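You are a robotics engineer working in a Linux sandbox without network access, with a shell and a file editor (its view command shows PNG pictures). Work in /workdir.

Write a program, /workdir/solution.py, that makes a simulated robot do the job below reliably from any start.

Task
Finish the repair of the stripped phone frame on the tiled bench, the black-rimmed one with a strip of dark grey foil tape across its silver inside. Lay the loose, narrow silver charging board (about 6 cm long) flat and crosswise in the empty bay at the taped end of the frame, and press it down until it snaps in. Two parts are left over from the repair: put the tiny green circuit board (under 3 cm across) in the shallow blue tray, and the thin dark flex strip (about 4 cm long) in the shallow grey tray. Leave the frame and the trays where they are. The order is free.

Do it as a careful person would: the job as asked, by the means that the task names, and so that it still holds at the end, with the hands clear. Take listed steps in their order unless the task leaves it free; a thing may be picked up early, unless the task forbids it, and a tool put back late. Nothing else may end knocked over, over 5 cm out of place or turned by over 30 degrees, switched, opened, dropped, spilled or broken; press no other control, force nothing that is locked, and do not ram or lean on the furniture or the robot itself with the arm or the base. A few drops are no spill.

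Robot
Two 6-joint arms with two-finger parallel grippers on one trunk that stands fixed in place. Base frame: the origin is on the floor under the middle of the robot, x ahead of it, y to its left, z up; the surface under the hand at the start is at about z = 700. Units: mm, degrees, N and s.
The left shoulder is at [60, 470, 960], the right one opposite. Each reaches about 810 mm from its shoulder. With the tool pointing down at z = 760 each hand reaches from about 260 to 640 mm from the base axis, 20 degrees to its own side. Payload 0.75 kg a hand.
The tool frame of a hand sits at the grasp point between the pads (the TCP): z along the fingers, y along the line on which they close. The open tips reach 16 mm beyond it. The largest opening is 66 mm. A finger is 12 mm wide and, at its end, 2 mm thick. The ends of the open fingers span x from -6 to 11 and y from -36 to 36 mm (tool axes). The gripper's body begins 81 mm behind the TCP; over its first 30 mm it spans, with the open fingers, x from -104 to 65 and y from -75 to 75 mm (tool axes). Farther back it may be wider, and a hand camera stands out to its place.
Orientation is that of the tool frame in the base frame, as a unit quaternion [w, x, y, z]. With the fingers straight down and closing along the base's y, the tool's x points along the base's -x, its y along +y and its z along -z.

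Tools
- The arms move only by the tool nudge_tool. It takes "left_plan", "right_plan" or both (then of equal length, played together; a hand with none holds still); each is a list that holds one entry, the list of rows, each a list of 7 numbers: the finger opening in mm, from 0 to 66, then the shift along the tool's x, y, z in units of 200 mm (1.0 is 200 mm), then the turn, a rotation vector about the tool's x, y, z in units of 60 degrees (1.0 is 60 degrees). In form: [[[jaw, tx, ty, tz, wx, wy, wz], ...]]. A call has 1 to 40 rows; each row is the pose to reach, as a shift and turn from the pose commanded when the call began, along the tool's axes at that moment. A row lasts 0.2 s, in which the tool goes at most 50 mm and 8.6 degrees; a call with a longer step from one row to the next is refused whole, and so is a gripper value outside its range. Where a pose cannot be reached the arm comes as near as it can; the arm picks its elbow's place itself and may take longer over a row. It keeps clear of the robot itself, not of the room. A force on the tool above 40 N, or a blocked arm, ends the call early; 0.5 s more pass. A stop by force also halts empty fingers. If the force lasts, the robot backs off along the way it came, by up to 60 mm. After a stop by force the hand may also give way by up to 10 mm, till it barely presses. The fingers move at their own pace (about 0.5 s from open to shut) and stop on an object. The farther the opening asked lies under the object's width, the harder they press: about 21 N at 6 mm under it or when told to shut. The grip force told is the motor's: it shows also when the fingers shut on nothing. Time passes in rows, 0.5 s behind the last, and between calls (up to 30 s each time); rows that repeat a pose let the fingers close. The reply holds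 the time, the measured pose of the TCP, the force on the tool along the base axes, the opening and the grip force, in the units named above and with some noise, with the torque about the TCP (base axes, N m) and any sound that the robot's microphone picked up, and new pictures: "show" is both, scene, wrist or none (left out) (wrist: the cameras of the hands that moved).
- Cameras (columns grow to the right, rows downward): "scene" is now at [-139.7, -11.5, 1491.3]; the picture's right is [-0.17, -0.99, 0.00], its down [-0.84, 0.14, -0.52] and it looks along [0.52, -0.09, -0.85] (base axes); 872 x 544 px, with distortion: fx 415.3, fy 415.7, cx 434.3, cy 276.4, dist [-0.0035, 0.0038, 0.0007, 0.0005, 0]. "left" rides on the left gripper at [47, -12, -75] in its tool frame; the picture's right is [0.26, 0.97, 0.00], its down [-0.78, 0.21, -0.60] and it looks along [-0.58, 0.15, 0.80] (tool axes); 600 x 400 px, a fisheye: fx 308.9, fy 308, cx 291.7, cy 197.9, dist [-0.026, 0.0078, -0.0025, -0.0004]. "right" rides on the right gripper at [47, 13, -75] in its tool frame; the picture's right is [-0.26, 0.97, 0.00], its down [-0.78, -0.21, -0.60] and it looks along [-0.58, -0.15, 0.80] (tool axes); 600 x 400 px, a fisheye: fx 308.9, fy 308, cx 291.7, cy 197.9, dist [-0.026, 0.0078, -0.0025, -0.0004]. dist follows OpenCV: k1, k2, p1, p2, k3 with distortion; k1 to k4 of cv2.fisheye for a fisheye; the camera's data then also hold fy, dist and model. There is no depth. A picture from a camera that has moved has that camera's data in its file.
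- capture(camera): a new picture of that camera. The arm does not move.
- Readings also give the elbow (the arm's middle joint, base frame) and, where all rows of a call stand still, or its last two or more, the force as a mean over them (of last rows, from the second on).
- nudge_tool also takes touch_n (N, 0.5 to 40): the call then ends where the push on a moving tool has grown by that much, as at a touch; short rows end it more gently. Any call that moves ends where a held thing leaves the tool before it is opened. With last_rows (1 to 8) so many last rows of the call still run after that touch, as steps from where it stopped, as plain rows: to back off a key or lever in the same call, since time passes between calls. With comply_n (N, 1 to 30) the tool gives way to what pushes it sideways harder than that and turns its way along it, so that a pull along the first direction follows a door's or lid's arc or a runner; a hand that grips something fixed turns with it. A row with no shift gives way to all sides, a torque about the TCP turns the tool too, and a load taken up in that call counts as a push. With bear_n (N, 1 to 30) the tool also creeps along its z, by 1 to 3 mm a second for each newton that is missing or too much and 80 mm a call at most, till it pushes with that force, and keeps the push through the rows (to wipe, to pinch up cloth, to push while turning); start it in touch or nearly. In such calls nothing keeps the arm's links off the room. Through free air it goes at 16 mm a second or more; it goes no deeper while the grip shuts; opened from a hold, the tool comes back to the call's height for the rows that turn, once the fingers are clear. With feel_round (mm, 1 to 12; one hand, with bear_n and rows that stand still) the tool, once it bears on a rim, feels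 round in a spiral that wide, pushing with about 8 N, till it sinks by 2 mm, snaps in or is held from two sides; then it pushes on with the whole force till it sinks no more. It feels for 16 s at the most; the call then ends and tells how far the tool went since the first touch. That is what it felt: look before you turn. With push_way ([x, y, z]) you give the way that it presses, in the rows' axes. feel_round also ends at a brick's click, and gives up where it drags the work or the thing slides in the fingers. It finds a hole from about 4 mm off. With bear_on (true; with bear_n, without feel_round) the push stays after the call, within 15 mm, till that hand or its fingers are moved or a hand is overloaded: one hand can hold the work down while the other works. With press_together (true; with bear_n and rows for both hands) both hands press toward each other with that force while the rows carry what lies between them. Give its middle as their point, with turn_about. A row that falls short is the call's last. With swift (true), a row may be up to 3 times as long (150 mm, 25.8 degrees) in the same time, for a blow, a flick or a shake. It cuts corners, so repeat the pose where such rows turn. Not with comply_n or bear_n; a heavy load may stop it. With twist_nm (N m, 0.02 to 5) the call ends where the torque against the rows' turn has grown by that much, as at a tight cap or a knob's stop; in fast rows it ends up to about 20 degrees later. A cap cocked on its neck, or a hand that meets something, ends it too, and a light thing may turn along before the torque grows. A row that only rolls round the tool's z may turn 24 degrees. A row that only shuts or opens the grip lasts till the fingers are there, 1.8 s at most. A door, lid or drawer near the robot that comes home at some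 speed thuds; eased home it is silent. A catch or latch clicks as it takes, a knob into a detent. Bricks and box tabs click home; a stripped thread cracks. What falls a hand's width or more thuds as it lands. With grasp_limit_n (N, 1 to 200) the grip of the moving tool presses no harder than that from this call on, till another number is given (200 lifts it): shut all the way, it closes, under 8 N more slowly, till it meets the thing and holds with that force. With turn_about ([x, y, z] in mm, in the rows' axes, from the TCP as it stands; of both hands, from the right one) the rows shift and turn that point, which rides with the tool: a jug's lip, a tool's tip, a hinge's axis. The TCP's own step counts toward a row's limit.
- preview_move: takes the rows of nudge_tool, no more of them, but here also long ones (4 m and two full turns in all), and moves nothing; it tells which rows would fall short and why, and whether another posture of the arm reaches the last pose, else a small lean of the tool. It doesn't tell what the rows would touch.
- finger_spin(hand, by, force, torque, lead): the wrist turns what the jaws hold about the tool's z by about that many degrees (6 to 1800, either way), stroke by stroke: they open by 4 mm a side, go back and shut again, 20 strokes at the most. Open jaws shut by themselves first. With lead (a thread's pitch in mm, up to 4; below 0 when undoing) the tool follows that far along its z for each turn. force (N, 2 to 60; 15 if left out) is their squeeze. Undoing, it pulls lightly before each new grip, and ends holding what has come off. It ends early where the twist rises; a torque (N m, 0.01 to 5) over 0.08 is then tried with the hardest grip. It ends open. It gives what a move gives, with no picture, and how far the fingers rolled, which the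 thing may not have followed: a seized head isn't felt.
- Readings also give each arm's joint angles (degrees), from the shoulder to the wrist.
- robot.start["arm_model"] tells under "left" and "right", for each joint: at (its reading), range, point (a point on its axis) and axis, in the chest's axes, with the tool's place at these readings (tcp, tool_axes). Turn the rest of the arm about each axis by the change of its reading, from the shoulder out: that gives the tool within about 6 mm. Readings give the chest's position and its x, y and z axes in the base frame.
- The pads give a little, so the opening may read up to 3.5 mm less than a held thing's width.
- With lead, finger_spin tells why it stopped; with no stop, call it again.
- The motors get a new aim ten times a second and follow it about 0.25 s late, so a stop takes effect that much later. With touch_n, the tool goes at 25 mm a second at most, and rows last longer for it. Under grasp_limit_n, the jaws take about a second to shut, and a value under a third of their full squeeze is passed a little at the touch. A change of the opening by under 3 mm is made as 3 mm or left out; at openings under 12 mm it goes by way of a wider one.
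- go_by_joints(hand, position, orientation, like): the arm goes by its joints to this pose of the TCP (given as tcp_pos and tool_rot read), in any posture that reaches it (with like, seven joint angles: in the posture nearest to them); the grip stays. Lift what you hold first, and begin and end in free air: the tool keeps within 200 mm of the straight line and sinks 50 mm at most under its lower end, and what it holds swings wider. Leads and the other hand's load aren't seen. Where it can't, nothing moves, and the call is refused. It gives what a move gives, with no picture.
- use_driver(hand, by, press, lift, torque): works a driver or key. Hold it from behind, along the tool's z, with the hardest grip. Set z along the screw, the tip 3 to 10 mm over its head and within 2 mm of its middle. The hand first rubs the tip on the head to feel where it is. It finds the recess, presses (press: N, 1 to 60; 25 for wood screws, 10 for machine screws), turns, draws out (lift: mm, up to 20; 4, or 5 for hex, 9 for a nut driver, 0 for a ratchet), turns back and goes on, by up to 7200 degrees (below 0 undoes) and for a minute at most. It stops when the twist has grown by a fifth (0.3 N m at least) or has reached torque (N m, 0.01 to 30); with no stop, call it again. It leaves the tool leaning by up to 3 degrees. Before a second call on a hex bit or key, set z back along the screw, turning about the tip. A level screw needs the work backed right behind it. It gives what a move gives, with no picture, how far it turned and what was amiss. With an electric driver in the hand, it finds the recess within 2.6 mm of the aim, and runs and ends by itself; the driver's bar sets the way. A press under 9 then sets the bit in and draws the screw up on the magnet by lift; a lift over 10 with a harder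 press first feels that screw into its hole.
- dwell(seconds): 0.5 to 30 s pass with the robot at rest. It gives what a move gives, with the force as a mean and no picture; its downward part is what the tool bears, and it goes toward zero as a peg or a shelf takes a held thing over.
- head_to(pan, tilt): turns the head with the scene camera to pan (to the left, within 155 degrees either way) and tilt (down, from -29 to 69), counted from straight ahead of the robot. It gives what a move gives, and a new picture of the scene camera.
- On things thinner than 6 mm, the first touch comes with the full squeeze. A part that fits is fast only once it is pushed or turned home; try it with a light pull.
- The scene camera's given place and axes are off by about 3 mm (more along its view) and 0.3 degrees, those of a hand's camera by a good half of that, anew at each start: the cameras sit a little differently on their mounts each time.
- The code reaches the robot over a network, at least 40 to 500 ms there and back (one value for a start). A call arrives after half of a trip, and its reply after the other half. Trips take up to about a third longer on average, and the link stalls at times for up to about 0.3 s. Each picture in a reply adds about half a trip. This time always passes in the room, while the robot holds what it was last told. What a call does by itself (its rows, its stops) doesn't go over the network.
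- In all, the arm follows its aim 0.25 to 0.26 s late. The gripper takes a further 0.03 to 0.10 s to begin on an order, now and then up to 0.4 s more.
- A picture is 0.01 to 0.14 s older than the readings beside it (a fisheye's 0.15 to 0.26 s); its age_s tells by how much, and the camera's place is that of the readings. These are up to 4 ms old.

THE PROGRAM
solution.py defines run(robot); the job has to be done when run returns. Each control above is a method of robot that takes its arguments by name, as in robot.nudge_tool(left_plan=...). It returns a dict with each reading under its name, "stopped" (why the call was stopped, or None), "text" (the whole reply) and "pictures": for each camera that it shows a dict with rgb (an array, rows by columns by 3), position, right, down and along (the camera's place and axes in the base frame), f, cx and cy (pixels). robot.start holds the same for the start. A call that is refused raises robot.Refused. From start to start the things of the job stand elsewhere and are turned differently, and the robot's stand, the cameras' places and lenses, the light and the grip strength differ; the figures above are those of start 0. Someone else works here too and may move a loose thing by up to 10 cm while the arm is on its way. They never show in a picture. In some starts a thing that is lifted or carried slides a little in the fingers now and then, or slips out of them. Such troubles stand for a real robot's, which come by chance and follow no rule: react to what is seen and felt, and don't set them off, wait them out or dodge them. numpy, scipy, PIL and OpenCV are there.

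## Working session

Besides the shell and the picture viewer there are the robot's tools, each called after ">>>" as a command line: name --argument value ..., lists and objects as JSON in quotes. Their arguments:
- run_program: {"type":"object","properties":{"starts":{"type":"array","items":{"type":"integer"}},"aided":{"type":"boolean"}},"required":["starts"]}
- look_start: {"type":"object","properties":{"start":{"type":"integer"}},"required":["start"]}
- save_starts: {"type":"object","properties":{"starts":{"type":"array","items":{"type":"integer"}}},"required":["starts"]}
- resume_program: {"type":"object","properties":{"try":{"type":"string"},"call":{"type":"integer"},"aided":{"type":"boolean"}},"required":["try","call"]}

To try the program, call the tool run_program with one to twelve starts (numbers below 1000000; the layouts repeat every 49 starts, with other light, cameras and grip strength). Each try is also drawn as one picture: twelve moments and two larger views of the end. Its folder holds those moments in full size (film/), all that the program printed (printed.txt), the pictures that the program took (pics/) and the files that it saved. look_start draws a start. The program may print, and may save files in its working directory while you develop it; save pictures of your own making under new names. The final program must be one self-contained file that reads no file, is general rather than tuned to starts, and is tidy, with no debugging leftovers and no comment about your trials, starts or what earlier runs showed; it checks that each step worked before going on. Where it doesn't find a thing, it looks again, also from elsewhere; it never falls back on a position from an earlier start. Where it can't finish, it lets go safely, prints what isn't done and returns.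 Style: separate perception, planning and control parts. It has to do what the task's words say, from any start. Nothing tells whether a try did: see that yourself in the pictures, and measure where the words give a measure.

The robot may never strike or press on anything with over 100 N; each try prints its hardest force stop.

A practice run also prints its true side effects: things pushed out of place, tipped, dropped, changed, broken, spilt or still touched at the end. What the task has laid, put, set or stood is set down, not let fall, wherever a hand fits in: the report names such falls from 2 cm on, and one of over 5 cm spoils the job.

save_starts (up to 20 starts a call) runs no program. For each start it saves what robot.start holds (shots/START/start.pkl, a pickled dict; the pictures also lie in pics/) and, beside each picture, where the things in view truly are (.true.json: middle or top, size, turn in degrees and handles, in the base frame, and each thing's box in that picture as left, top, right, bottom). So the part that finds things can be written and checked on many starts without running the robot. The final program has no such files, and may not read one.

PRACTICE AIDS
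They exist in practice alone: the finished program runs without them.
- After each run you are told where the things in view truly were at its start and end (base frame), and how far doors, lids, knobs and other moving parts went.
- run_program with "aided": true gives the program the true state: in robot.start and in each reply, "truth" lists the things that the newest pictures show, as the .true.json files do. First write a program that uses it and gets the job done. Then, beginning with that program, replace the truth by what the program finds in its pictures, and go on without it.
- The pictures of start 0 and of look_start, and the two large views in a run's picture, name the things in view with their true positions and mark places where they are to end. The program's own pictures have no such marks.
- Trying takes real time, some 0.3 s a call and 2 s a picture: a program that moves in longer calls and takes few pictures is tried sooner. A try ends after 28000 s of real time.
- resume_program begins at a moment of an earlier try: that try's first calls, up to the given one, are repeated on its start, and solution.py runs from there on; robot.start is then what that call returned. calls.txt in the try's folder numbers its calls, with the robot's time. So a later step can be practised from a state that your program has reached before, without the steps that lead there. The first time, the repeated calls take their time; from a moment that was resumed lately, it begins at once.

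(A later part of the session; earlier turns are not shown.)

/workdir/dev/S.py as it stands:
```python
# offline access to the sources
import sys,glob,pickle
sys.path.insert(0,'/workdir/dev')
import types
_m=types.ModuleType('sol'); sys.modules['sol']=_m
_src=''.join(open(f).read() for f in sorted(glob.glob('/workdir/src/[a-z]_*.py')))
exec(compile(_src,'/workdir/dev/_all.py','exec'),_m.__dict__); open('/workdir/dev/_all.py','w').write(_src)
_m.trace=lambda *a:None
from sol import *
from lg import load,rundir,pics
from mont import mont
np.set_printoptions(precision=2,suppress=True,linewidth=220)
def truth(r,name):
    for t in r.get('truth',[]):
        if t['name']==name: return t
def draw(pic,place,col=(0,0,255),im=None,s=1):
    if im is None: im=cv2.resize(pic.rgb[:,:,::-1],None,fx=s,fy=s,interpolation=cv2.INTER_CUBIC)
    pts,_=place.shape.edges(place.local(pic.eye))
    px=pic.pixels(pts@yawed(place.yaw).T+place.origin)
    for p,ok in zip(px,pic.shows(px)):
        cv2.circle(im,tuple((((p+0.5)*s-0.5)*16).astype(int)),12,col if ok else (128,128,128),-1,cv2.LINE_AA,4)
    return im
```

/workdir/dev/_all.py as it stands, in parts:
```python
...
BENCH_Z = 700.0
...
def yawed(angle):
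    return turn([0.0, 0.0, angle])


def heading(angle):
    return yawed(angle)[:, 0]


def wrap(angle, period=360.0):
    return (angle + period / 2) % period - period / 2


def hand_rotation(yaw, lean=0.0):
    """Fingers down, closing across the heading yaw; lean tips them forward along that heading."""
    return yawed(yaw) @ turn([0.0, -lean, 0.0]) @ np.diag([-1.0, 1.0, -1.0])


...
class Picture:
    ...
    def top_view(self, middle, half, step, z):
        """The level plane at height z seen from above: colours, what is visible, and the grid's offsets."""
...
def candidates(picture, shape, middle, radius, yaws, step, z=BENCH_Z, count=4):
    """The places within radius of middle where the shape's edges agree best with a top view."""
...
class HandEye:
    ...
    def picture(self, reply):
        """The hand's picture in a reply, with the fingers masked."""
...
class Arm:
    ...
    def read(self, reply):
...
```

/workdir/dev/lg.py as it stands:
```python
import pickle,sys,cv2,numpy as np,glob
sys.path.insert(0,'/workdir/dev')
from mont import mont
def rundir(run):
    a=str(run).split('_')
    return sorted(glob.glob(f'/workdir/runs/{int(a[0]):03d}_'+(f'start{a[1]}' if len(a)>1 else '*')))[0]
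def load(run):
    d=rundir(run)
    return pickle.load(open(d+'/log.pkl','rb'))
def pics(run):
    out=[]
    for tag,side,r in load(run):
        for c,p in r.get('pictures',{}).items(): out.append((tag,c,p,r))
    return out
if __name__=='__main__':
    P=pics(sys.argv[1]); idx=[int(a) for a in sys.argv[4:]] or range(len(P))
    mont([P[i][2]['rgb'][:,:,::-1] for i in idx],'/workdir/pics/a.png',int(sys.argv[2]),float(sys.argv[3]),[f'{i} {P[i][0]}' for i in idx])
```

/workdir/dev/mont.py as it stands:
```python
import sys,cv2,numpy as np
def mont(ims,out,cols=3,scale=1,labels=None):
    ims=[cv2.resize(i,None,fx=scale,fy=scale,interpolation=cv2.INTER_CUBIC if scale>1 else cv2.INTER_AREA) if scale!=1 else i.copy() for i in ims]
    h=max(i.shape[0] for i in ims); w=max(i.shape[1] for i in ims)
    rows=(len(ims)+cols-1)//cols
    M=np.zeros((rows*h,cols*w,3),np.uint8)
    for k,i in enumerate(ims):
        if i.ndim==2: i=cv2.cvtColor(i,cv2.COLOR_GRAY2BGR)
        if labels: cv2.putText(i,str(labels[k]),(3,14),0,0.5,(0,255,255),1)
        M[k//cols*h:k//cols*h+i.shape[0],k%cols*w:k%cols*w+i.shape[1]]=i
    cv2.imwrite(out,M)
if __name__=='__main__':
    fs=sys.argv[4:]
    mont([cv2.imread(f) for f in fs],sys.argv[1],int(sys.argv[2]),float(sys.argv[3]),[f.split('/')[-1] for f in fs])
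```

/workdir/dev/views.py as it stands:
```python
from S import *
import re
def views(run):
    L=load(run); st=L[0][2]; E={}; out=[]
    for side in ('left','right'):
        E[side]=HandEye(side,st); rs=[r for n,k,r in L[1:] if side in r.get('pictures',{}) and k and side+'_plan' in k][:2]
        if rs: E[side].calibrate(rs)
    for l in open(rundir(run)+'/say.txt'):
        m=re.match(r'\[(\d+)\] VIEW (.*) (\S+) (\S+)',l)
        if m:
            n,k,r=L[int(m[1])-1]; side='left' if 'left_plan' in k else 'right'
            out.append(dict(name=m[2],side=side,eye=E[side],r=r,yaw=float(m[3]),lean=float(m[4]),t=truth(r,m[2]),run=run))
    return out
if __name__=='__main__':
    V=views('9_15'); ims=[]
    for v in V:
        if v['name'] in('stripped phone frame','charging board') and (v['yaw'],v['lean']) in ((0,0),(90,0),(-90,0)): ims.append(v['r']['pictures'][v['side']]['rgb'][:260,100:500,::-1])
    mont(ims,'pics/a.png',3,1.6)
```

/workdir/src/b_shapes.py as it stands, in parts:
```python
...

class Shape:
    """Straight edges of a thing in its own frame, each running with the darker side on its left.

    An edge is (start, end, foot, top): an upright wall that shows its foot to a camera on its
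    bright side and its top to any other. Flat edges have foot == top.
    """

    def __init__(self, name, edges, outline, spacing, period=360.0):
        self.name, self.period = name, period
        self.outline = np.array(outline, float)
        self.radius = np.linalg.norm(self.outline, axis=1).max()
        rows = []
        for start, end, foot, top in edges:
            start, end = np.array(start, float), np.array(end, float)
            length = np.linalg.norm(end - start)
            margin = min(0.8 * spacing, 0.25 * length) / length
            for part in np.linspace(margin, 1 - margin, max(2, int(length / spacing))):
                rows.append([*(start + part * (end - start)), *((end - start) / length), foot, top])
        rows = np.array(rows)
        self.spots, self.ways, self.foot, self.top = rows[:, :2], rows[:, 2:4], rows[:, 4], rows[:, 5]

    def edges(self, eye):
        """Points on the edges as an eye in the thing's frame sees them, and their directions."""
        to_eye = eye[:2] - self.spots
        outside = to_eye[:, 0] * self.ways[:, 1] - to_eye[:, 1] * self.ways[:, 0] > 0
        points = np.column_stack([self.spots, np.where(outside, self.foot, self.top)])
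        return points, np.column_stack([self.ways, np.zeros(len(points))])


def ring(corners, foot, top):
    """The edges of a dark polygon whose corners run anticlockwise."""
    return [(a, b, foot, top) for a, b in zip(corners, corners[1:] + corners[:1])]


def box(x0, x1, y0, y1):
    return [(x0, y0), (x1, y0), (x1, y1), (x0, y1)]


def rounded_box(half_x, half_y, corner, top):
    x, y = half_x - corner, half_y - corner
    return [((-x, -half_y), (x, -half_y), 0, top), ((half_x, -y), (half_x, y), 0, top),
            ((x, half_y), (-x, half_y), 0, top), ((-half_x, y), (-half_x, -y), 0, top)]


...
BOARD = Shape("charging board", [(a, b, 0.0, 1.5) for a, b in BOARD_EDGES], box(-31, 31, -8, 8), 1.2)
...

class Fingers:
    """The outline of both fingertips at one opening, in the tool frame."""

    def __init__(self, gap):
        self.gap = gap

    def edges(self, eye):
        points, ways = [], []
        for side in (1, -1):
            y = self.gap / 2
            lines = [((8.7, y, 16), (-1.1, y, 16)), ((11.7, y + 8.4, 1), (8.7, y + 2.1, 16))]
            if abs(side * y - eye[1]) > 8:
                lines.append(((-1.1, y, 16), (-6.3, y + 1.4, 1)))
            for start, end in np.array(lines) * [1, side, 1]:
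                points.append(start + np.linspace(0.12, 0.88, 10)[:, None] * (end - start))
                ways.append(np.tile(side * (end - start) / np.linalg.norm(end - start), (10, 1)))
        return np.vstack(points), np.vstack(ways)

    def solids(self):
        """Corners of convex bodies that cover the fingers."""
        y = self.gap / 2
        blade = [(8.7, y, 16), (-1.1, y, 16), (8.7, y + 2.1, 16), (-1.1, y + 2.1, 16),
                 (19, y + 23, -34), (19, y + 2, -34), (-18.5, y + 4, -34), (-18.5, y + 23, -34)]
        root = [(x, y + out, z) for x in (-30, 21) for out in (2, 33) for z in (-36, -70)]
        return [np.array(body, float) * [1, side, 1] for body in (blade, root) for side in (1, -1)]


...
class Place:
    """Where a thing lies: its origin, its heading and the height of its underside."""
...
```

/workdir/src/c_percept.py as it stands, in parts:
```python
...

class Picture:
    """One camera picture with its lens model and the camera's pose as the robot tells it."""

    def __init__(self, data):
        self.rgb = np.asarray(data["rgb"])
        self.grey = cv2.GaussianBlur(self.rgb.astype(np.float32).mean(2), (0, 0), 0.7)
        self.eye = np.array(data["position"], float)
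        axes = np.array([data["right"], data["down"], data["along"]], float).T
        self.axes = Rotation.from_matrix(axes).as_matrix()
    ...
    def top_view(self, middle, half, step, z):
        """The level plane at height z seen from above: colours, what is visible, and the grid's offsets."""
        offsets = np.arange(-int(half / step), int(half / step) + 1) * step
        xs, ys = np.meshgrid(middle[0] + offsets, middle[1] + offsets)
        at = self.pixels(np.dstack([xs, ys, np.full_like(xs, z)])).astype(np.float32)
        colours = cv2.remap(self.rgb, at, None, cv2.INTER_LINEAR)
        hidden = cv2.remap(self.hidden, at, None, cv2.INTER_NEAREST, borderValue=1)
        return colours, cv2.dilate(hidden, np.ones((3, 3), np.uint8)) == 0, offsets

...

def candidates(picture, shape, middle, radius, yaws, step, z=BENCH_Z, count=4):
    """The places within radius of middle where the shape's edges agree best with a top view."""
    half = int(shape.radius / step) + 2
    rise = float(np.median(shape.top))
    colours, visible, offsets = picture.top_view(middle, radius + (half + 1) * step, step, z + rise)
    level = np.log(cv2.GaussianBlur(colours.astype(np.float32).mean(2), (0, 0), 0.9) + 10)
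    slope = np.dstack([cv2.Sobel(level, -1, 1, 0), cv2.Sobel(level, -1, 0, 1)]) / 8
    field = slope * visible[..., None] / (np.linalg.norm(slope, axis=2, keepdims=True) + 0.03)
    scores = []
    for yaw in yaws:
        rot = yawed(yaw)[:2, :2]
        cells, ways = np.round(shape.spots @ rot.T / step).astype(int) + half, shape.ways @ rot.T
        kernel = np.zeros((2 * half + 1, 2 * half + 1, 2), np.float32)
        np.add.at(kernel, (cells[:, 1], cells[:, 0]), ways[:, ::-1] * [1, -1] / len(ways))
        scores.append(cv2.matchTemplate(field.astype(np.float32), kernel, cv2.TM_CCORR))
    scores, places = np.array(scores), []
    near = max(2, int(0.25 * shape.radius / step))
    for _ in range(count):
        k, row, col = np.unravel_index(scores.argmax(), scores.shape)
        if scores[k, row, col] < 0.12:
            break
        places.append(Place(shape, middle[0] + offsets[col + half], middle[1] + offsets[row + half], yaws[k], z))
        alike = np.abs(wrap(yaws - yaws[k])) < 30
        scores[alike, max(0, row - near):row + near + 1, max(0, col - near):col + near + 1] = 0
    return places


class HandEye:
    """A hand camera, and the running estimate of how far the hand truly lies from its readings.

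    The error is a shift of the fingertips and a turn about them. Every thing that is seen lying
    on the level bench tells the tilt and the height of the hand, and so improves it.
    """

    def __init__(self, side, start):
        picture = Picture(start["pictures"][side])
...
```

View /workdir/pics/a.png

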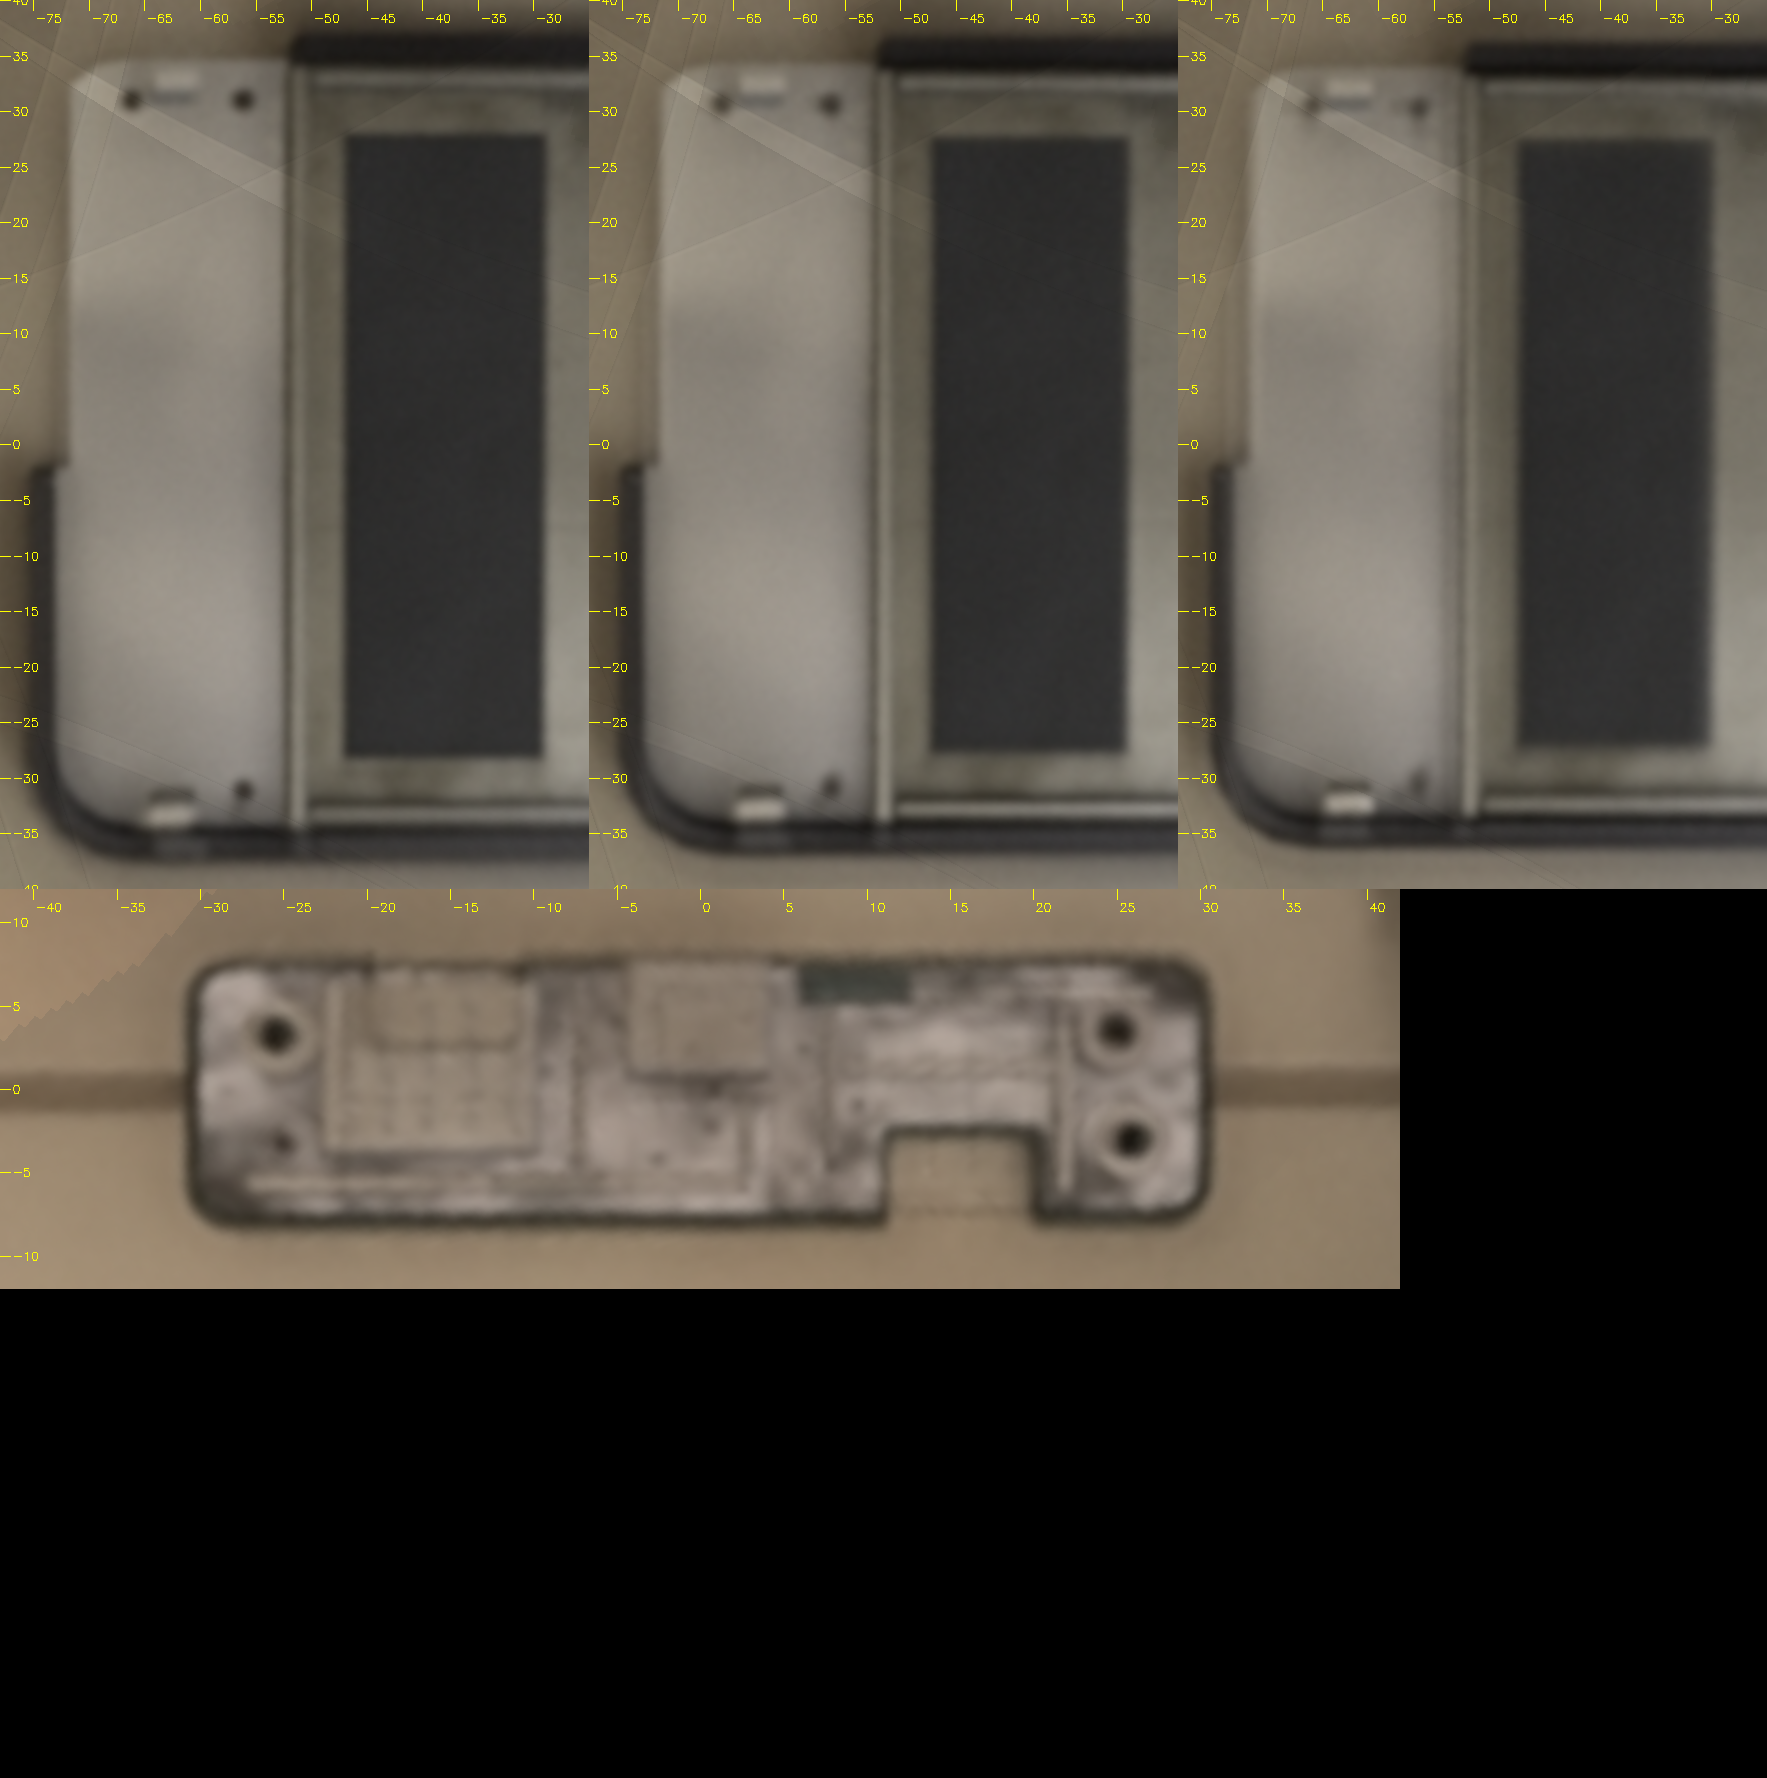

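```bash
cd /workdir; cat > dev/t.py <<'E'
from S import *
import json
for s in range(20):
    T={}
    for f in glob.glob(f'shots/{s}/pics/*.true.json')+glob.glob(f'shots/{s}/*.true.json'):
        d=json.load(open(f)); d=d if isinstance(d,list) else d.get('things',d)
        for t in d: T[t['name']]=t
    if 'charging board' not in T or 'stripped phone frame' not in T: print(s,list(T)); continue
    b=np.array(T['charging board']['centre']); f=T['stripped phone frame']; bay=np.array(f['centre'])-62.5*heading(f['yaw'])
    out=[]
    for side,sh in (('L',np.array([60,470,960.])),('R',np.array([60,-470,960.]))):
        def d(p,yaw,lean): return np.linalg.norm(p-200*hand_rotation(yaw,lean)[:,2]-sh)
        o=[]
        for lean in (0,10,20,30):
            o.append((round(d(b,0,lean)),round(min(d(bay,f['yaw']+k,lean) for k in (90,-90)))))
        out.append(f'{side} {o}')
    print(s,b[:2],bay[:2].round(),f['yaw'],*out)
E
python3 dev/t.py
```

```text
0 [470.  80.] [438.   5.] -2.0 L [(569, 602), (545, 576), (523, 553), (505, 534)] R [(688, 610), (669, 582), (651, 558), (637, 536)]
1 [370.  80.] [418.  11.] -27.0 L [(502, 585), (481, 571), (464, 561), (451, 554)] R [(634, 603), (618, 569), (605, 537), (595, 509)]
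2 [370.  30.] [ 416. -146.] 74.0 L [(541, 714), (523, 689), (507, 668), (495, 649)] R [(591, 485), (574, 468), (560, 454), (549, 445)]
3 [370. 180.] [365.  42.] -17.0 L [(428, 529), (404, 509), (384, 492), (368, 479)] R [(722, 599), (709, 566), (697, 535), (688, 507)]
4 [420. 130.] [454.  66.] -97.0 L [(499, 567), (474, 541), (453, 517), (436, 497)] R [(702, 667), (685, 652), (671, 638), (659, 628)]
5 [370.  30.] [441. -32.] -29.0 L [(541, 633), (523, 620), (507, 610), (495, 603)] R [(591, 584), (574, 550), (560, 519), (549, 491)]
6 [370.  80.] [370. -62.] 29.0 L [(502, 619), (481, 585), (464, 552), (451, 523)] R [(634, 516), (618, 503), (605, 494), (595, 488)]
7 [370.  80.] [351.  -1.] -34.0 L [(502, 557), (481, 544), (464, 534), (451, 527)] R [(634, 555), (618, 521), (605, 489), (595, 460)]
8 [370. 130.] [489.  18.] -157.0 L [(464, 625), (442, 593), (423, 563), (409, 537)] R [(678, 652), (663, 638), (651, 627), (641, 619)]
9 [370.  30.] [361. -86.] -32.0 L [(541, 635), (523, 619), (507, 605), (495, 595)] R [(591, 491), (574, 457), (560, 426), (549, 398)]
10 [370. 130.] [475.  24.] -173.0 L [(464, 612), (442, 585), (423, 560), (409, 538)] R [(678, 647), (663, 625), (651, 604), (641, 587)]
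11 [420. 130.] [453. -26.] 57.0 L [(499, 636), (474, 603), (453, 573), (436, 546)] R [(702, 595), (685, 592), (671, 590), (659, 592)]
12 [420.  30.] [451. -84.] -43.0 L [(571, 681), (551, 675), (532, 672), (518, 671)] R [(619, 552), (600, 518), (583, 486), (570, 457)]
13 [370.  80.] [385. -75.] 64.0 L [(502, 637), (481, 609), (464, 583), (451, 560)] R [(634, 514), (618, 508), (605, 504), (595, 505)]
14 [320.  80.] [412. -29.] -159.0 L [(472, 613), (455, 580), (440, 549), (430, 521)] R [(611, 568), (597, 551), (587, 538), (579, 528)]
15 [370.  30.] [319. -39.] 8.0 L [(541, 574), (523, 542), (507, 511), (495, 485)] R [(591, 506), (574, 480), (560, 457), (549, 438)]
16 [420. 130.] [424. -31.] 6.0 L [(499, 621), (474, 592), (453, 565), (436, 541)] R [(702, 573), (685, 550), (671, 530), (659, 513)]
17 [370.  30.] [ 359. -190.] 69.0 L [(541, 727), (523, 703), (507, 681), (495, 663)] R [(591, 413), (574, 400), (560, 390), (549, 386)]
18 [370.  30.] [434.  -8.] -103.0 L [(541, 610), (523, 584), (507, 560), (495, 540)] R [(591, 597), (574, 583), (560, 572), (549, 564)]
19 [320.  30.] [364. -96.] -38.0 L [(514, 644), (498, 632), (485, 621), (476, 614)] R [(567, 486), (552, 451), (540, 420), (532, 391)]
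```

```bash
cd /workdir; cat > dev/t.py <<'E'
from ba import *
ims=[]
for run in ('9_15','9_4'):
  for v in views(run):
    if v['name']!='charging board': continue
    E=copy.deepcopy(v['eye']); pic=E.picture(v['r']); t=v['t']
    for step,dy in ((1.0,6.),(0.6,3.)):
        C=candidates(pic,BOARD,t['centre'],25,np.arange(0,360,dy),step); o=[]
        for g in C[:3]:
            pl,fit=E.fit(pic,g,(4,3,2,1.5)); o.append(f'({g.x-t["centre"][0]:.0f},{g.y-t["centre"][1]:.0f},{g.yaw:.0f}) m{fit.matched:.2f}')
        print(run,v['yaw'],v['lean'],step,*o)
    c,vis,_=pic.top_view(t['centre'],42,0.3,701); ims.append(np.ascontiguousarray(c[::-1,:,::-1][70:210]))
mont(ims,'pics/a.png',5,1.2)
E
time python3 dev/t.py
```

```text
9_15 0.0 0.0 1.0 (12,-20,180) m0.17 (13,-23,6) m0.28 (24,-17,174) m0.12
9_15 0.0 0.0 0.6 (13,-22,9) m0.26 (12,-20,183) m0.24 (4,-23,9) m0.27
9_15 45.0 0.0 1.0 (-1,-26,6) m0.23 (-6,-25,180) m0.09 (12,-22,12) m0.14
9_15 45.0 0.0 0.6 (2,4,0) m0.84 (4,-25,6) m0.14 (2,7,180) m0.32
9_15 90.0 0.0 1.0 (3,4,180) m0.62 (15,21,306) m0.12 (22,-24,192) m0.22
9_15 90.0 0.0 0.6 (3,4,357) m0.83 (3,4,180) m0.64 (20,4,180) m0.44
9_15 90.0 15.0 1.0 (-26,26,276) m0.05 (9,-26,192) m0.34 (16,22,312) m0.09
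9_15 90.0 15.0 0.6 (17,-25,189) m0.63 (4,3,3) m0.27 (-23,24,285) m0.12
9_15 45.0 -12.0 1.0 (15,5,180) m0.50 (-2,26,288) m0.08 (-4,-20,174) m0.09
9_15 45.0 -12.0 0.6 (-1,5,357) m0.76 (-1,5,180) m0.66 (16,5,180) m0.54
9_15 0.0 18.0 1.0 (15,-26,6) m0.33 (17,-22,174) m0.13 (6,-26,12) m0.13
9_15 0.0 18.0 0.6 (16,-24,177) m0.20 (15,-25,6) m0.34 (22,4,192) m0.16
9_15 -45.0 0.0 1.0 (13,-17,174) m0.16 (13,-16,354) m0.17 (24,-17,174) m0.21
9_15 -45.0 0.0 0.6 (12,-21,180) m0.20 (13,-23,3) m0.26 (24,-17,174) m0.16
9_15 -90.0 0.0 1.0 (-5,-24,12) m0.12 (-25,-26,90) m0.09 (5,-23,12) m0.16
9_15 -90.0 0.0 0.6 (-5,-24,12) m0.14 (4,8,0) m0.50 (-6,8,0) m0.38
9_15 -90.0 15.0 1.0 (-13,-23,12) m0.16 (-6,-17,174) m0.15 (9,-16,174) m0.11
9_15 -90.0 15.0 0.6 (-1,7,180) m0.68 (-3,9,0) m0.53 (-21,8,177) m0.56
9_15 0.0 -12.0 1.0 (11,-19,180) m0.13 (26,-16,174) m0.16 (15,-21,6) m0.23
9_15 0.0 -12.0 0.6 (11,-20,180) m0.18 (14,-20,6) m0.21 (1,7,180) m0.62
9_4 0.0 0.0 1.0 (-23,1,186) m0.33 (-2,-7,174) m0.20 (8,6,162) m0.13
9_4 0.0 0.0 0.6 (-23,1,186) m0.27 (-1,2,192) m0.23 (-10,2,183) m0.28
9_4 45.0 0.0 1.0 (-4,-2,6) m0.26 (5,5,168) m0.16 (-14,-2,12) m0.17
9_4 45.0 0.0 0.6 (17,1,183) m0.58 (4,4,3) m0.26 (-4,-1,183) m0.50
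9_4 90.0 0.0 1.0 (10,17,312) m0.10 (-4,-2,6) m0.26 (4,5,168) m0.12
9_4 90.0 0.0 0.6 (-4,-1,183) m0.55 (16,0,183) m0.43 (11,17,309) m0.11
9_4 90.0 15.0 1.0 (-4,-2,6) m0.28 (9,17,312) m0.12 (-4,-1,186) m0.26
9_4 90.0 15.0 0.6 (-1,-1,3) m0.77 (-5,-1,183) m0.52 (8,16,315) m0.14
9_4 45.0 -12.0 1.0 (0,21,288) m0.09 (2,5,168) m0.20 (-2,21,102) m0.15
9_4 45.0 -12.0 0.6 (-3,2,0) m0.35 (0,21,288) m0.09 (2,6,165) m0.17
9_4 0.0 18.0 1.0 (7,6,168) m0.14 (19,4,192) m0.17 (-1,-5,174) m0.17
9_4 0.0 18.0 0.6 (-1,5,3) m0.29 (18,4,195) m0.17 (-1,4,183) m0.38
9_4 -45.0 0.0 1.0 (13,-21,270) m0.28 (-10,2,186) m0.28 (-2,-7,174) m0.22
9_4 -45.0 0.0 0.6 (-24,1,186) m0.26 (-10,2,0) m0.61 (-1,3,3) m0.30
9_4 -90.0 0.0 1.0 (6,14,324) m0.13 (-10,2,186) m0.29 (-5,20,300) m0.07
9_4 -90.0 0.0 0.6 (-11,2,0) m0.64 (-1,3,3) m0.46 (-21,1,186) m0.26
9_4 -90.0 15.0 1.0 (-9,1,186) m0.52 (6,14,324) m0.14 (-5,19,300) m0.14
9_4 -90.0 15.0 0.6 (-23,0,183) m0.49 (-10,1,3) m0.63 (-10,1,183) m0.53
9_4 0.0 -12.0 1.0 (5,4,168) m0.15 (-3,3,210) m0.16 (21,0,348) m0.11
9_4 0.0 -12.0 0.6 (-10,2,183) m0.26 (-17,-2,12) m0.15 (16,0,183) m0.43
real	0m9.884s
user	0m9.799s
sys	0m0.252s
```

View /workdir/pics/a.png

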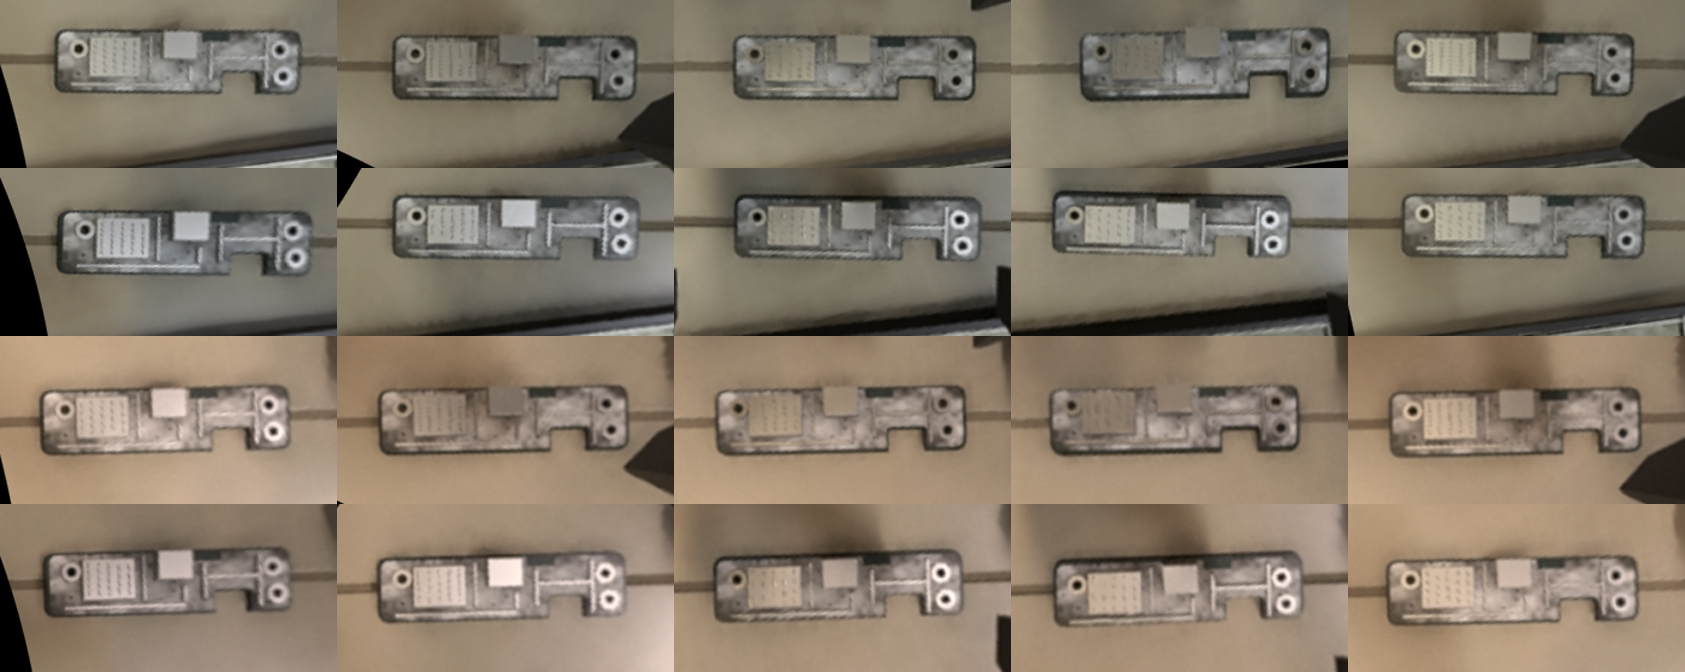

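```bash
cd /workdir; python3 - <<'E'
s=open('src/b_shapes.py').read()
a=s.index("class Shape:"); b=s.index("    def edges(self, eye):")
s=s[:a]+'''class Shape:
    """What a thing looks like from above, in its own frame.

    paint lists polygons with their colours as shares of the bench's colour, the outline first.
    edges lists straight edges as (start, end, foot, top), each with the darker side on its left:
    an upright wall that shows its foot to a camera on its bright side and its top to any other.
    """

    def __init__(self, name, height, paint, edges=(), spacing=1.0, period=360.0):
        self.name, self.height, self.paint, self.period = name, height, paint, period
        self.outline = np.array(paint[0][0], float)
        self.radius = np.linalg.norm(self.outline, axis=1).max()
        rows = []
        for start, end, foot, top in edges:
            start, end = np.array(start, float), np.array(end, float)
            length = np.linalg.norm(end - start)
            count = max(1, round(length / spacing))
            for part in (np.arange(count) + 0.8) / (count + 0.6):
                rows.append([*(start + part * (end - start)), *((end - start) / length), foot, top])
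        rows = np.array(rows).reshape(-1, 6)
        self.spots, self.ways, self.foot, self.top = rows[:, :2], rows[:, 2:4], rows[:, 4], rows[:, 5]

    def drawing(self, yaw, step, half):
        """The thing turned by yaw on a plain bench, and the cells that it covers."""
        size = 2 * half + 1
        colours, cover = np.ones((4 * size, 4 * size, 3), np.float32), np.zeros((4 * size, 4 * size), np.float32)
        for corners, colour in self.paint:
            cells = 4 * (np.array(corners) @ yawed(yaw)[:2, :2].T / step + half) + 1.5
            cv2.fillPoly(colours, [np.round(16 * cells).astype(np.int32)], colour, shift=4)
            cv2.fillPoly(cover, [np.round(16 * cells).astype(np.int32)], 1.0, shift=4)
        return [cv2.resize(image, (size, size), interpolation=cv2.INTER_AREA) for image in (colours, cover)]

'''+s[b:]
a=s.index("def rounded_box"); b=s.index("class Fingers:")
s=s[:a]+'''def disc(x, y, radius):
    return [(x + radius * np.cos(angle), y + radius * np.sin(angle)) for angle in np.arange(6) * np.pi / 3]


def rounded(half_x, half_y, cut):
    x, y = half_x - cut, half_y - cut
    return [(-x, -half_y), (x, -half_y), (half_x, -y), (half_x, y), (x, half_y), (-x, half_y), (-half_x, y), (-half_x, -y)]


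def notched(inset):
    """The charging board's outline, drawn so far inside its edge."""
    corners = rounded(31.1 - inset, 8.05 - inset, 1.8)
    notch = [(11.5 - inset, inset - 8.05), (11.5 - inset, inset - 2.6), (20 + inset, inset - 2.6), (20 + inset, inset - 8.05)]
    return corners[:1] + notch + corners[1:]


DARK = (0.33, 0.34, 0.38)
STRIP_OUTLINE = [(-21.56, -3.16), (18.26, -3.0), (20.15, 2.36), (-17.64, 3.2)]
GREEN_OUTLINE = [(-14.61, 1.89), (-14.42, -4.93), (-8.87, -4.36), (-7.63, -9.61), (1.27, -12.67),
                 (12.34, -12.76), (12.34, 4.94), (8.93, 10.2), (-10.28, 9.47)]
BOARD_HOLES = [disc(-25.4, 3.2, 1.1), disc(25.1, 3.4, 1.1), disc(25.9, -3.1, 1.1)]
BOARD_EDGES = [((-28, -8.05), (11.5, -8.05)), ((11.5, -8.05), (11.5, -2.6)), ((11.5, -2.6), (20, -2.6)),
               ((20, -2.6), (20, -8.05)), ((20, -8.05), (28, -8.05)), ((31.1, -5.5), (31.1, 5.5)),
               ((28, 8.05), (6, 8.05)), ((-6, 8.05), (-28, 8.05)), ((-31.1, 5.5), (-31.1, -5.5))]
TAPE = box(-47.0, -29.0, -28.0, 28.0)
RIM_EDGES = [((-68, -36.2), (68, -36.2)), ((75.2, -28), (75.2, 28)), ((68, 36.2), (-52, 36.2)), ((-75.2, -5), (-75.2, -28))]

STRIP = Shape("flex strip", 1.3, [(STRIP_OUTLINE, DARK), (box(-17.5, -13, -1.7, 1.3), (1.0, 0.85, 0.5))],
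              ring(STRIP_OUTLINE, 0.0, 1.3))
GREEN = Shape("green board", 1.2,
              [(GREEN_OUTLINE, (0.4, 0.55, 0.35)), (box(-6.5, 0, -6.5, -1), DARK), (box(2, 9.5, -10, -2), DARK),
               (box(-6.3, -3, 2.5, 5.3), (1.0, 1.0, 1.0))], ring(GREEN_OUTLINE, 0.0, 1.2))
BOARD = Shape("charging board", 1.0,
              [(notched(0), (0.42, 0.45, 0.48)), (notched(0.9), (0.78, 0.83, 0.92)),
               (box(-22.5, -10, -3.7, 6.5), (1.0, 1.05, 1.15)), (box(-4.3, 4, 0.7, 7.7), (1.0, 1.05, 1.15)),
               (box(6, 12.7, 5, 8), DARK)] + [(hole, DARK) for hole in BOARD_HOLES],
              [(a, b, 0.0, 1.0) for a, b in BOARD_EDGES] + sum((ring(hole, 1.0, 1.0) for hole in BOARD_HOLES), []), 1.2)
FRAME = Shape("phone frame", 2.5,
              [(rounded(75.2, 36.2, 4), DARK), (rounded(72.5, 33.5, 3), (0.95, 1.05, 1.1)),
               (box(-75.2, -52, -2, 36.2), (1.0, 1.05, 1.1)), (TAPE, DARK), (box(28, 72, -33, 33), (0.7, 0.77, 0.8))],
              ring(TAPE, 1.45, 1.45) * 2 + [(a, b, 0.0, 4.6) for a, b in RIM_EDGES], 4.0)
BLUE_TRAY = Shape("blue tray", 24.0, [(rounded(97, 67, 6), (0.15, 0.35, 0.65)), (rounded(86, 56, 4), (0.3, 0.65, 1.25))],
                  period=180.0)
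GREY_TRAY = Shape("grey tray", 24.0, [(rounded(97, 67, 6), (0.5, 0.55, 0.62)), (rounded(86, 56, 4), (0.95, 1.05, 1.3))],
                  period=180.0)


'''+s[b:]
open('src/b_shapes.py','w').write(s)
s=open('src/c_percept.py').read()
a=s.index("def candidates("); b=s.index("class HandEye:")
s=s[:a]+'''def contrasts(colours, visible, reach):
    """Brightness and two hues of each cell against its surroundings, which takes out shade and glare."""
    mix = np.array([[1 / 3, 1 / 3, 1 / 3], [1.2, 0.0, -1.2], [-1.0, 2.0, -1.0]], np.float32)
    weight = visible.astype(np.float32)[..., None]
    values = cv2.GaussianBlur(np.log(colours + 0.08) @ mix.T, (0, 0), 0.6) * weight
    around = cv2.GaussianBlur(values, (0, 0), reach) / (cv2.GaussianBlur(weight, (0, 0), reach)[..., None] + 1e-3)
    return (values - around) * weight


def candidates(picture, shape, middle, radius, step, z=BENCH_Z, yaws=None, count=4):
    """The places within radius of middle that look most like the shape, as (likeness, place), best first."""
    reach = max(0.12 * shape.radius / step, 2.0)
    half = int(shape.radius / step + 1.5 * reach) + 1
    if yaws is None:
        yaws = np.linspace(0, shape.period, int(np.radians(shape.period) * shape.radius / (2 * step)) + 6, endpoint=False)
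    colours, visible, offsets = picture.top_view(middle, radius + (half + 1) * step, step, z + shape.height / 2)
    field = contrasts(colours.astype(np.float32) / 130, visible, reach)
    energy, scores = (field ** 2).sum(2) + NOISE ** 2, []
    for yaw in yaws:
        drawing, cover = shape.drawing(yaw, step, half)
        zone = (cv2.GaussianBlur(cover, (0, 0), reach) > 0.06).astype(np.float32)
        pattern = contrasts(drawing, np.ones(cover.shape, bool), reach) * zone[..., None]
        scores.append(cv2.matchTemplate(field, pattern / np.linalg.norm(pattern), cv2.TM_CCORR)
                      / np.sqrt(cv2.matchTemplate(energy, zone, cv2.TM_CCORR)))
    scores, found = np.array(scores), []
    near = max(2, int(0.4 * shape.radius / step))
    for _ in range(count):
        k, row, col = np.unravel_index(scores.argmax(), scores.shape)
        place = Place(shape, middle[0] + offsets[col + half], middle[1] + offsets[row + half], yaws[k], z)
        found.append((float(scores[k, row, col]), place))
        alike = np.abs(wrap(yaws - yaws[k], shape.period)) < 100
        scores[alike, max(0, row - near):row + near + 1, max(0, col - near):col + near + 1] = 0
    return found


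'''+s[b:]
s=s.replace("class Picture:","NOISE = 0.03   # contrast that the bare bench shows\n\n\nclass Picture:")
s=s.replace('''        colours = cv2.remap(self.rgb, at, None, cv2.INTER_LINEAR)
''','''        spread = np.linalg.norm(at[len(at) // 2, len(at) // 2] - at[len(at) // 2, len(at) // 2 + 1])
        colours = cv2.remap(cv2.GaussianBlur(self.rgb, (0, 0), 0.35 * spread), at, None, cv2.INTER_LINEAR)
''')
open('src/c_percept.py','w').write(s)
E
cat >> dev/S.py <<'E'
import json
TN={'black flex strip':STRIP,'small circuit board':GREEN,'charging board':BOARD,'stripped phone frame':FRAME,'blue board tray':BLUE_TRAY,'grey scrap tray':GREY_TRAY}
YOFF={'black flex strip':-22,'small circuit board':-6,'charging board':90}
def shot(s):
    T={}
    for f in glob.glob(f'/workdir/shots/{s}/pics/*.true.json'):
        d=json.load(open(f)); d=d if isinstance(d,list) else d.get('things',d)
        for t in d: T[t['name']]=t
    return pickle.load(open(f'/workdir/shots/{s}/start.pkl','rb')),T
E
cat > dev/t.py <<'E'
from S import *
import time
for s in range(20):
    st,T=shot(s); pic=Picture(st['pictures']['scene']); o=[]; t0=time.time()
    for n,sh in TN.items():
        if n not in T: o.append('-'); continue
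        C=candidates(pic,sh,(420,0),440,2.0 if sh.radius<50 else 3.0 if sh is FRAME else 5.0,count=10); t=T[n]
        hit=[i for i,(sc,p) in enumerate(C) if np.hypot(p.x-t['centre'][0],p.y-t['centre'][1])<(10 if sh.radius<50 else 20)]
        other=[sc for i,(sc,p) in enumerate(C) if i not in hit]
        if hit:
            sc,p=C[hit[0]]; o.append(f"#{hit[0]} {sc:.2f}/{other[0]:.2f}"+(f" ({p.x-t['centre'][0]:.0f},{p.y-t['centre'][1]:.0f},{wrap(p.yaw-t['yaw'],sh.period):.0f})" if sh.radius>50 else ''))
        else: o.append(f'MISS {other[0]:.2f}')
    print(s,' | '.join(o),round(time.time()-t0,1))
E
python3 dev/t.py
```

```text
0 MISS 0.78 | #0 0.74/0.44 | #0 0.45/0.39 | #0 0.75/0.54 (-8,3,-2) | #0 0.72/0.37 (-9,6,1) | #1 0.45/0.59 (-14,8,-1) 5.4
1 #0 0.81/0.77 | #0 0.79/0.46 | #0 0.50/0.38 | #0 0.74/0.60 (3,5,-1) | #0 0.68/0.34 (5,10,2) | #0 0.62/0.52 (1,8,1) 5.4
2 #0 0.83/0.80 | #0 0.71/0.46 | #0 0.52/0.40 | #0 0.76/0.64 (2,-4,1) | #0 0.68/0.34 (1,0,-3) | #0 0.65/0.55 (-1,-1,-2) 5.7
3 #1 0.79/0.83 | #0 0.71/0.42 | #0 0.48/0.40 | #0 0.80/0.61 (4,-3,1) | #0 0.70/0.37 (5,0,-2) | #0 0.65/0.51 (3,-1,-3) 5.8
4 #0 0.80/0.78 | #0 0.73/0.42 | #0 0.43/0.38 | #0 0.74/0.50 (-2,-1,-2) | #0 0.71/0.35 (-1,0,1) | #1 0.47/0.54 (-4,3,-1) 6.1
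5 #0 0.79/0.78 | #0 0.79/0.42 | #0 0.52/0.40 | #0 0.77/0.60 (5,2,1) | #0 0.70/0.36 (5,5,2) | #0 0.58/0.52 (6,4,-1) 5.6
6 #0 0.84/0.84 | #3 0.45/0.77 | #0 0.47/0.43 | #0 0.74/0.63 (4,5,-1) | #0 0.67/0.39 (5,10,-2) | #0 0.63/0.50 (-1,10,-0) 5.7
7 #0 0.86/0.82 | #0 0.81/0.42 | #0 0.50/0.41 | #0 0.81/0.62 (2,3,2) | #0 0.70/0.41 (2,7,2) | #0 0.65/0.47 (-2,2,1) 6.2
8 #0 0.81/0.79 | MISS 0.75 | #0 0.44/0.42 | #0 0.75/0.63 (4,6,-1) | #0 0.68/0.38 (4,9,-2) | #0 0.61/0.51 (-2,5,-2) 5.8
9 #0 0.78/0.78 | #0 0.78/0.42 | #0 0.51/0.38 | #0 0.80/0.65 (3,-1,0) | #0 0.70/0.38 (5,3,-0) | #0 0.69/0.58 (-3,0,-1) 6.0
10 #0 0.81/0.80 | #0 0.72/0.44 | #0 0.51/0.38 | #0 0.76/0.61 (4,-1,-1) | #0 0.77/0.39 (3,4,-2) | #0 0.63/0.57 (1,-2,-0) 5.7
11 #0 0.85/0.80 | #0 0.78/0.45 | #0 0.56/0.43 | #0 0.76/0.61 (-1,1,-2) | #0 0.67/0.33 (4,3,-2) | #0 0.59/0.51 (-4,2,2) 5.7
12 #0 0.81/0.80 | #0 0.84/0.44 | #0 0.51/0.44 | #0 0.84/0.63 (-2,-2,-1) | #0 0.63/0.35 (0,0,-2) | #0 0.67/0.49 (-9,-1,-1) 6.0
13 #0 0.84/0.79 | #0 0.76/0.43 | #0 0.56/0.45 | #0 0.81/0.65 (5,4,-1) | #0 0.73/0.38 (5,5,2) | #0 0.67/0.55 (2,3,-1) 5.7
14 #0 0.86/0.78 | #1 0.49/0.73 | #0 0.52/0.40 | #0 0.81/0.62 (6,3,1) | #0 0.74/0.39 (7,2,-1) | #0 0.62/0.58 (0,2,0) 5.8
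15 #3 0.77/0.79 | #0 0.82/0.43 | #0 0.48/0.39 | #0 0.79/0.55 (-3,0,-0) | #0 0.71/0.38 (1,6,2) | #0 0.64/0.54 (-6,4,1) 5.8
16 #1 0.81/0.81 | #0 0.73/0.44 | MISS 0.42 | #0 0.75/0.60 (9,6,2) | #0 0.73/0.38 (14,6,0) | #0 0.60/0.56 (1,8,1) 5.9
17 #0 0.83/0.78 | #0 0.79/0.45 | #0 0.52/0.44 | #0 0.77/0.65 (-6,6,-2) | #0 0.67/0.38 (-4,8,-2) | #0 0.67/0.54 (-11,6,-1) 5.8
18 #3 0.81/0.82 | #0 0.86/0.43 | #0 0.49/0.41 | #0 0.76/0.56 (0,0,0) | #0 0.71/0.35 (2,2,1) | #0 0.61/0.51 (-4,3,1) 6.7
19 #7 0.75/0.79 | #0 0.71/0.45 | #0 0.47/0.40 | #0 0.73/0.63 (4,2,2) | #0 0.74/0.38 (6,3,1) | #0 0.61/0.53 (0,5,-1) 5.9
```

```bash
cd /workdir; cat > dev/t.py <<'E'
from S import *
ims=[]
for s,n in ((6,'small circuit board'),(8,'small circuit board'),(14,'small circuit board'),(16,'charging board'),(0,'black flex strip'),(19,'black flex strip')):
    st,T=shot(s); pic=Picture(st['pictures']['scene']); sh=TN[n]
    C=candidates(pic,sh,(420,0),440,2.0,count=6)
    c,vis,off=pic.top_view((420,0),480,1.6,700); im=np.ascontiguousarray(c[:,:,::-1])
    f=lambda x,y:(int((x-420-off[0])/1.6),int((y-off[0])/1.6))
    for i,(sc,p) in enumerate(C): cv2.circle(im,f(p.x,p.y),16,(0,0,255)); cv2.putText(im,str(i),f(p.x+25,p.y),0,0.5,(0,0,255))
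    cv2.circle(im,f(*T[n]['centre'][:2]),20,(0,255,0)); ims.append(np.ascontiguousarray(im[:,60:]))
mont(ims,'pics/a.png',3,1)
E
python3 dev/t.py
```

```text
(no output)
```

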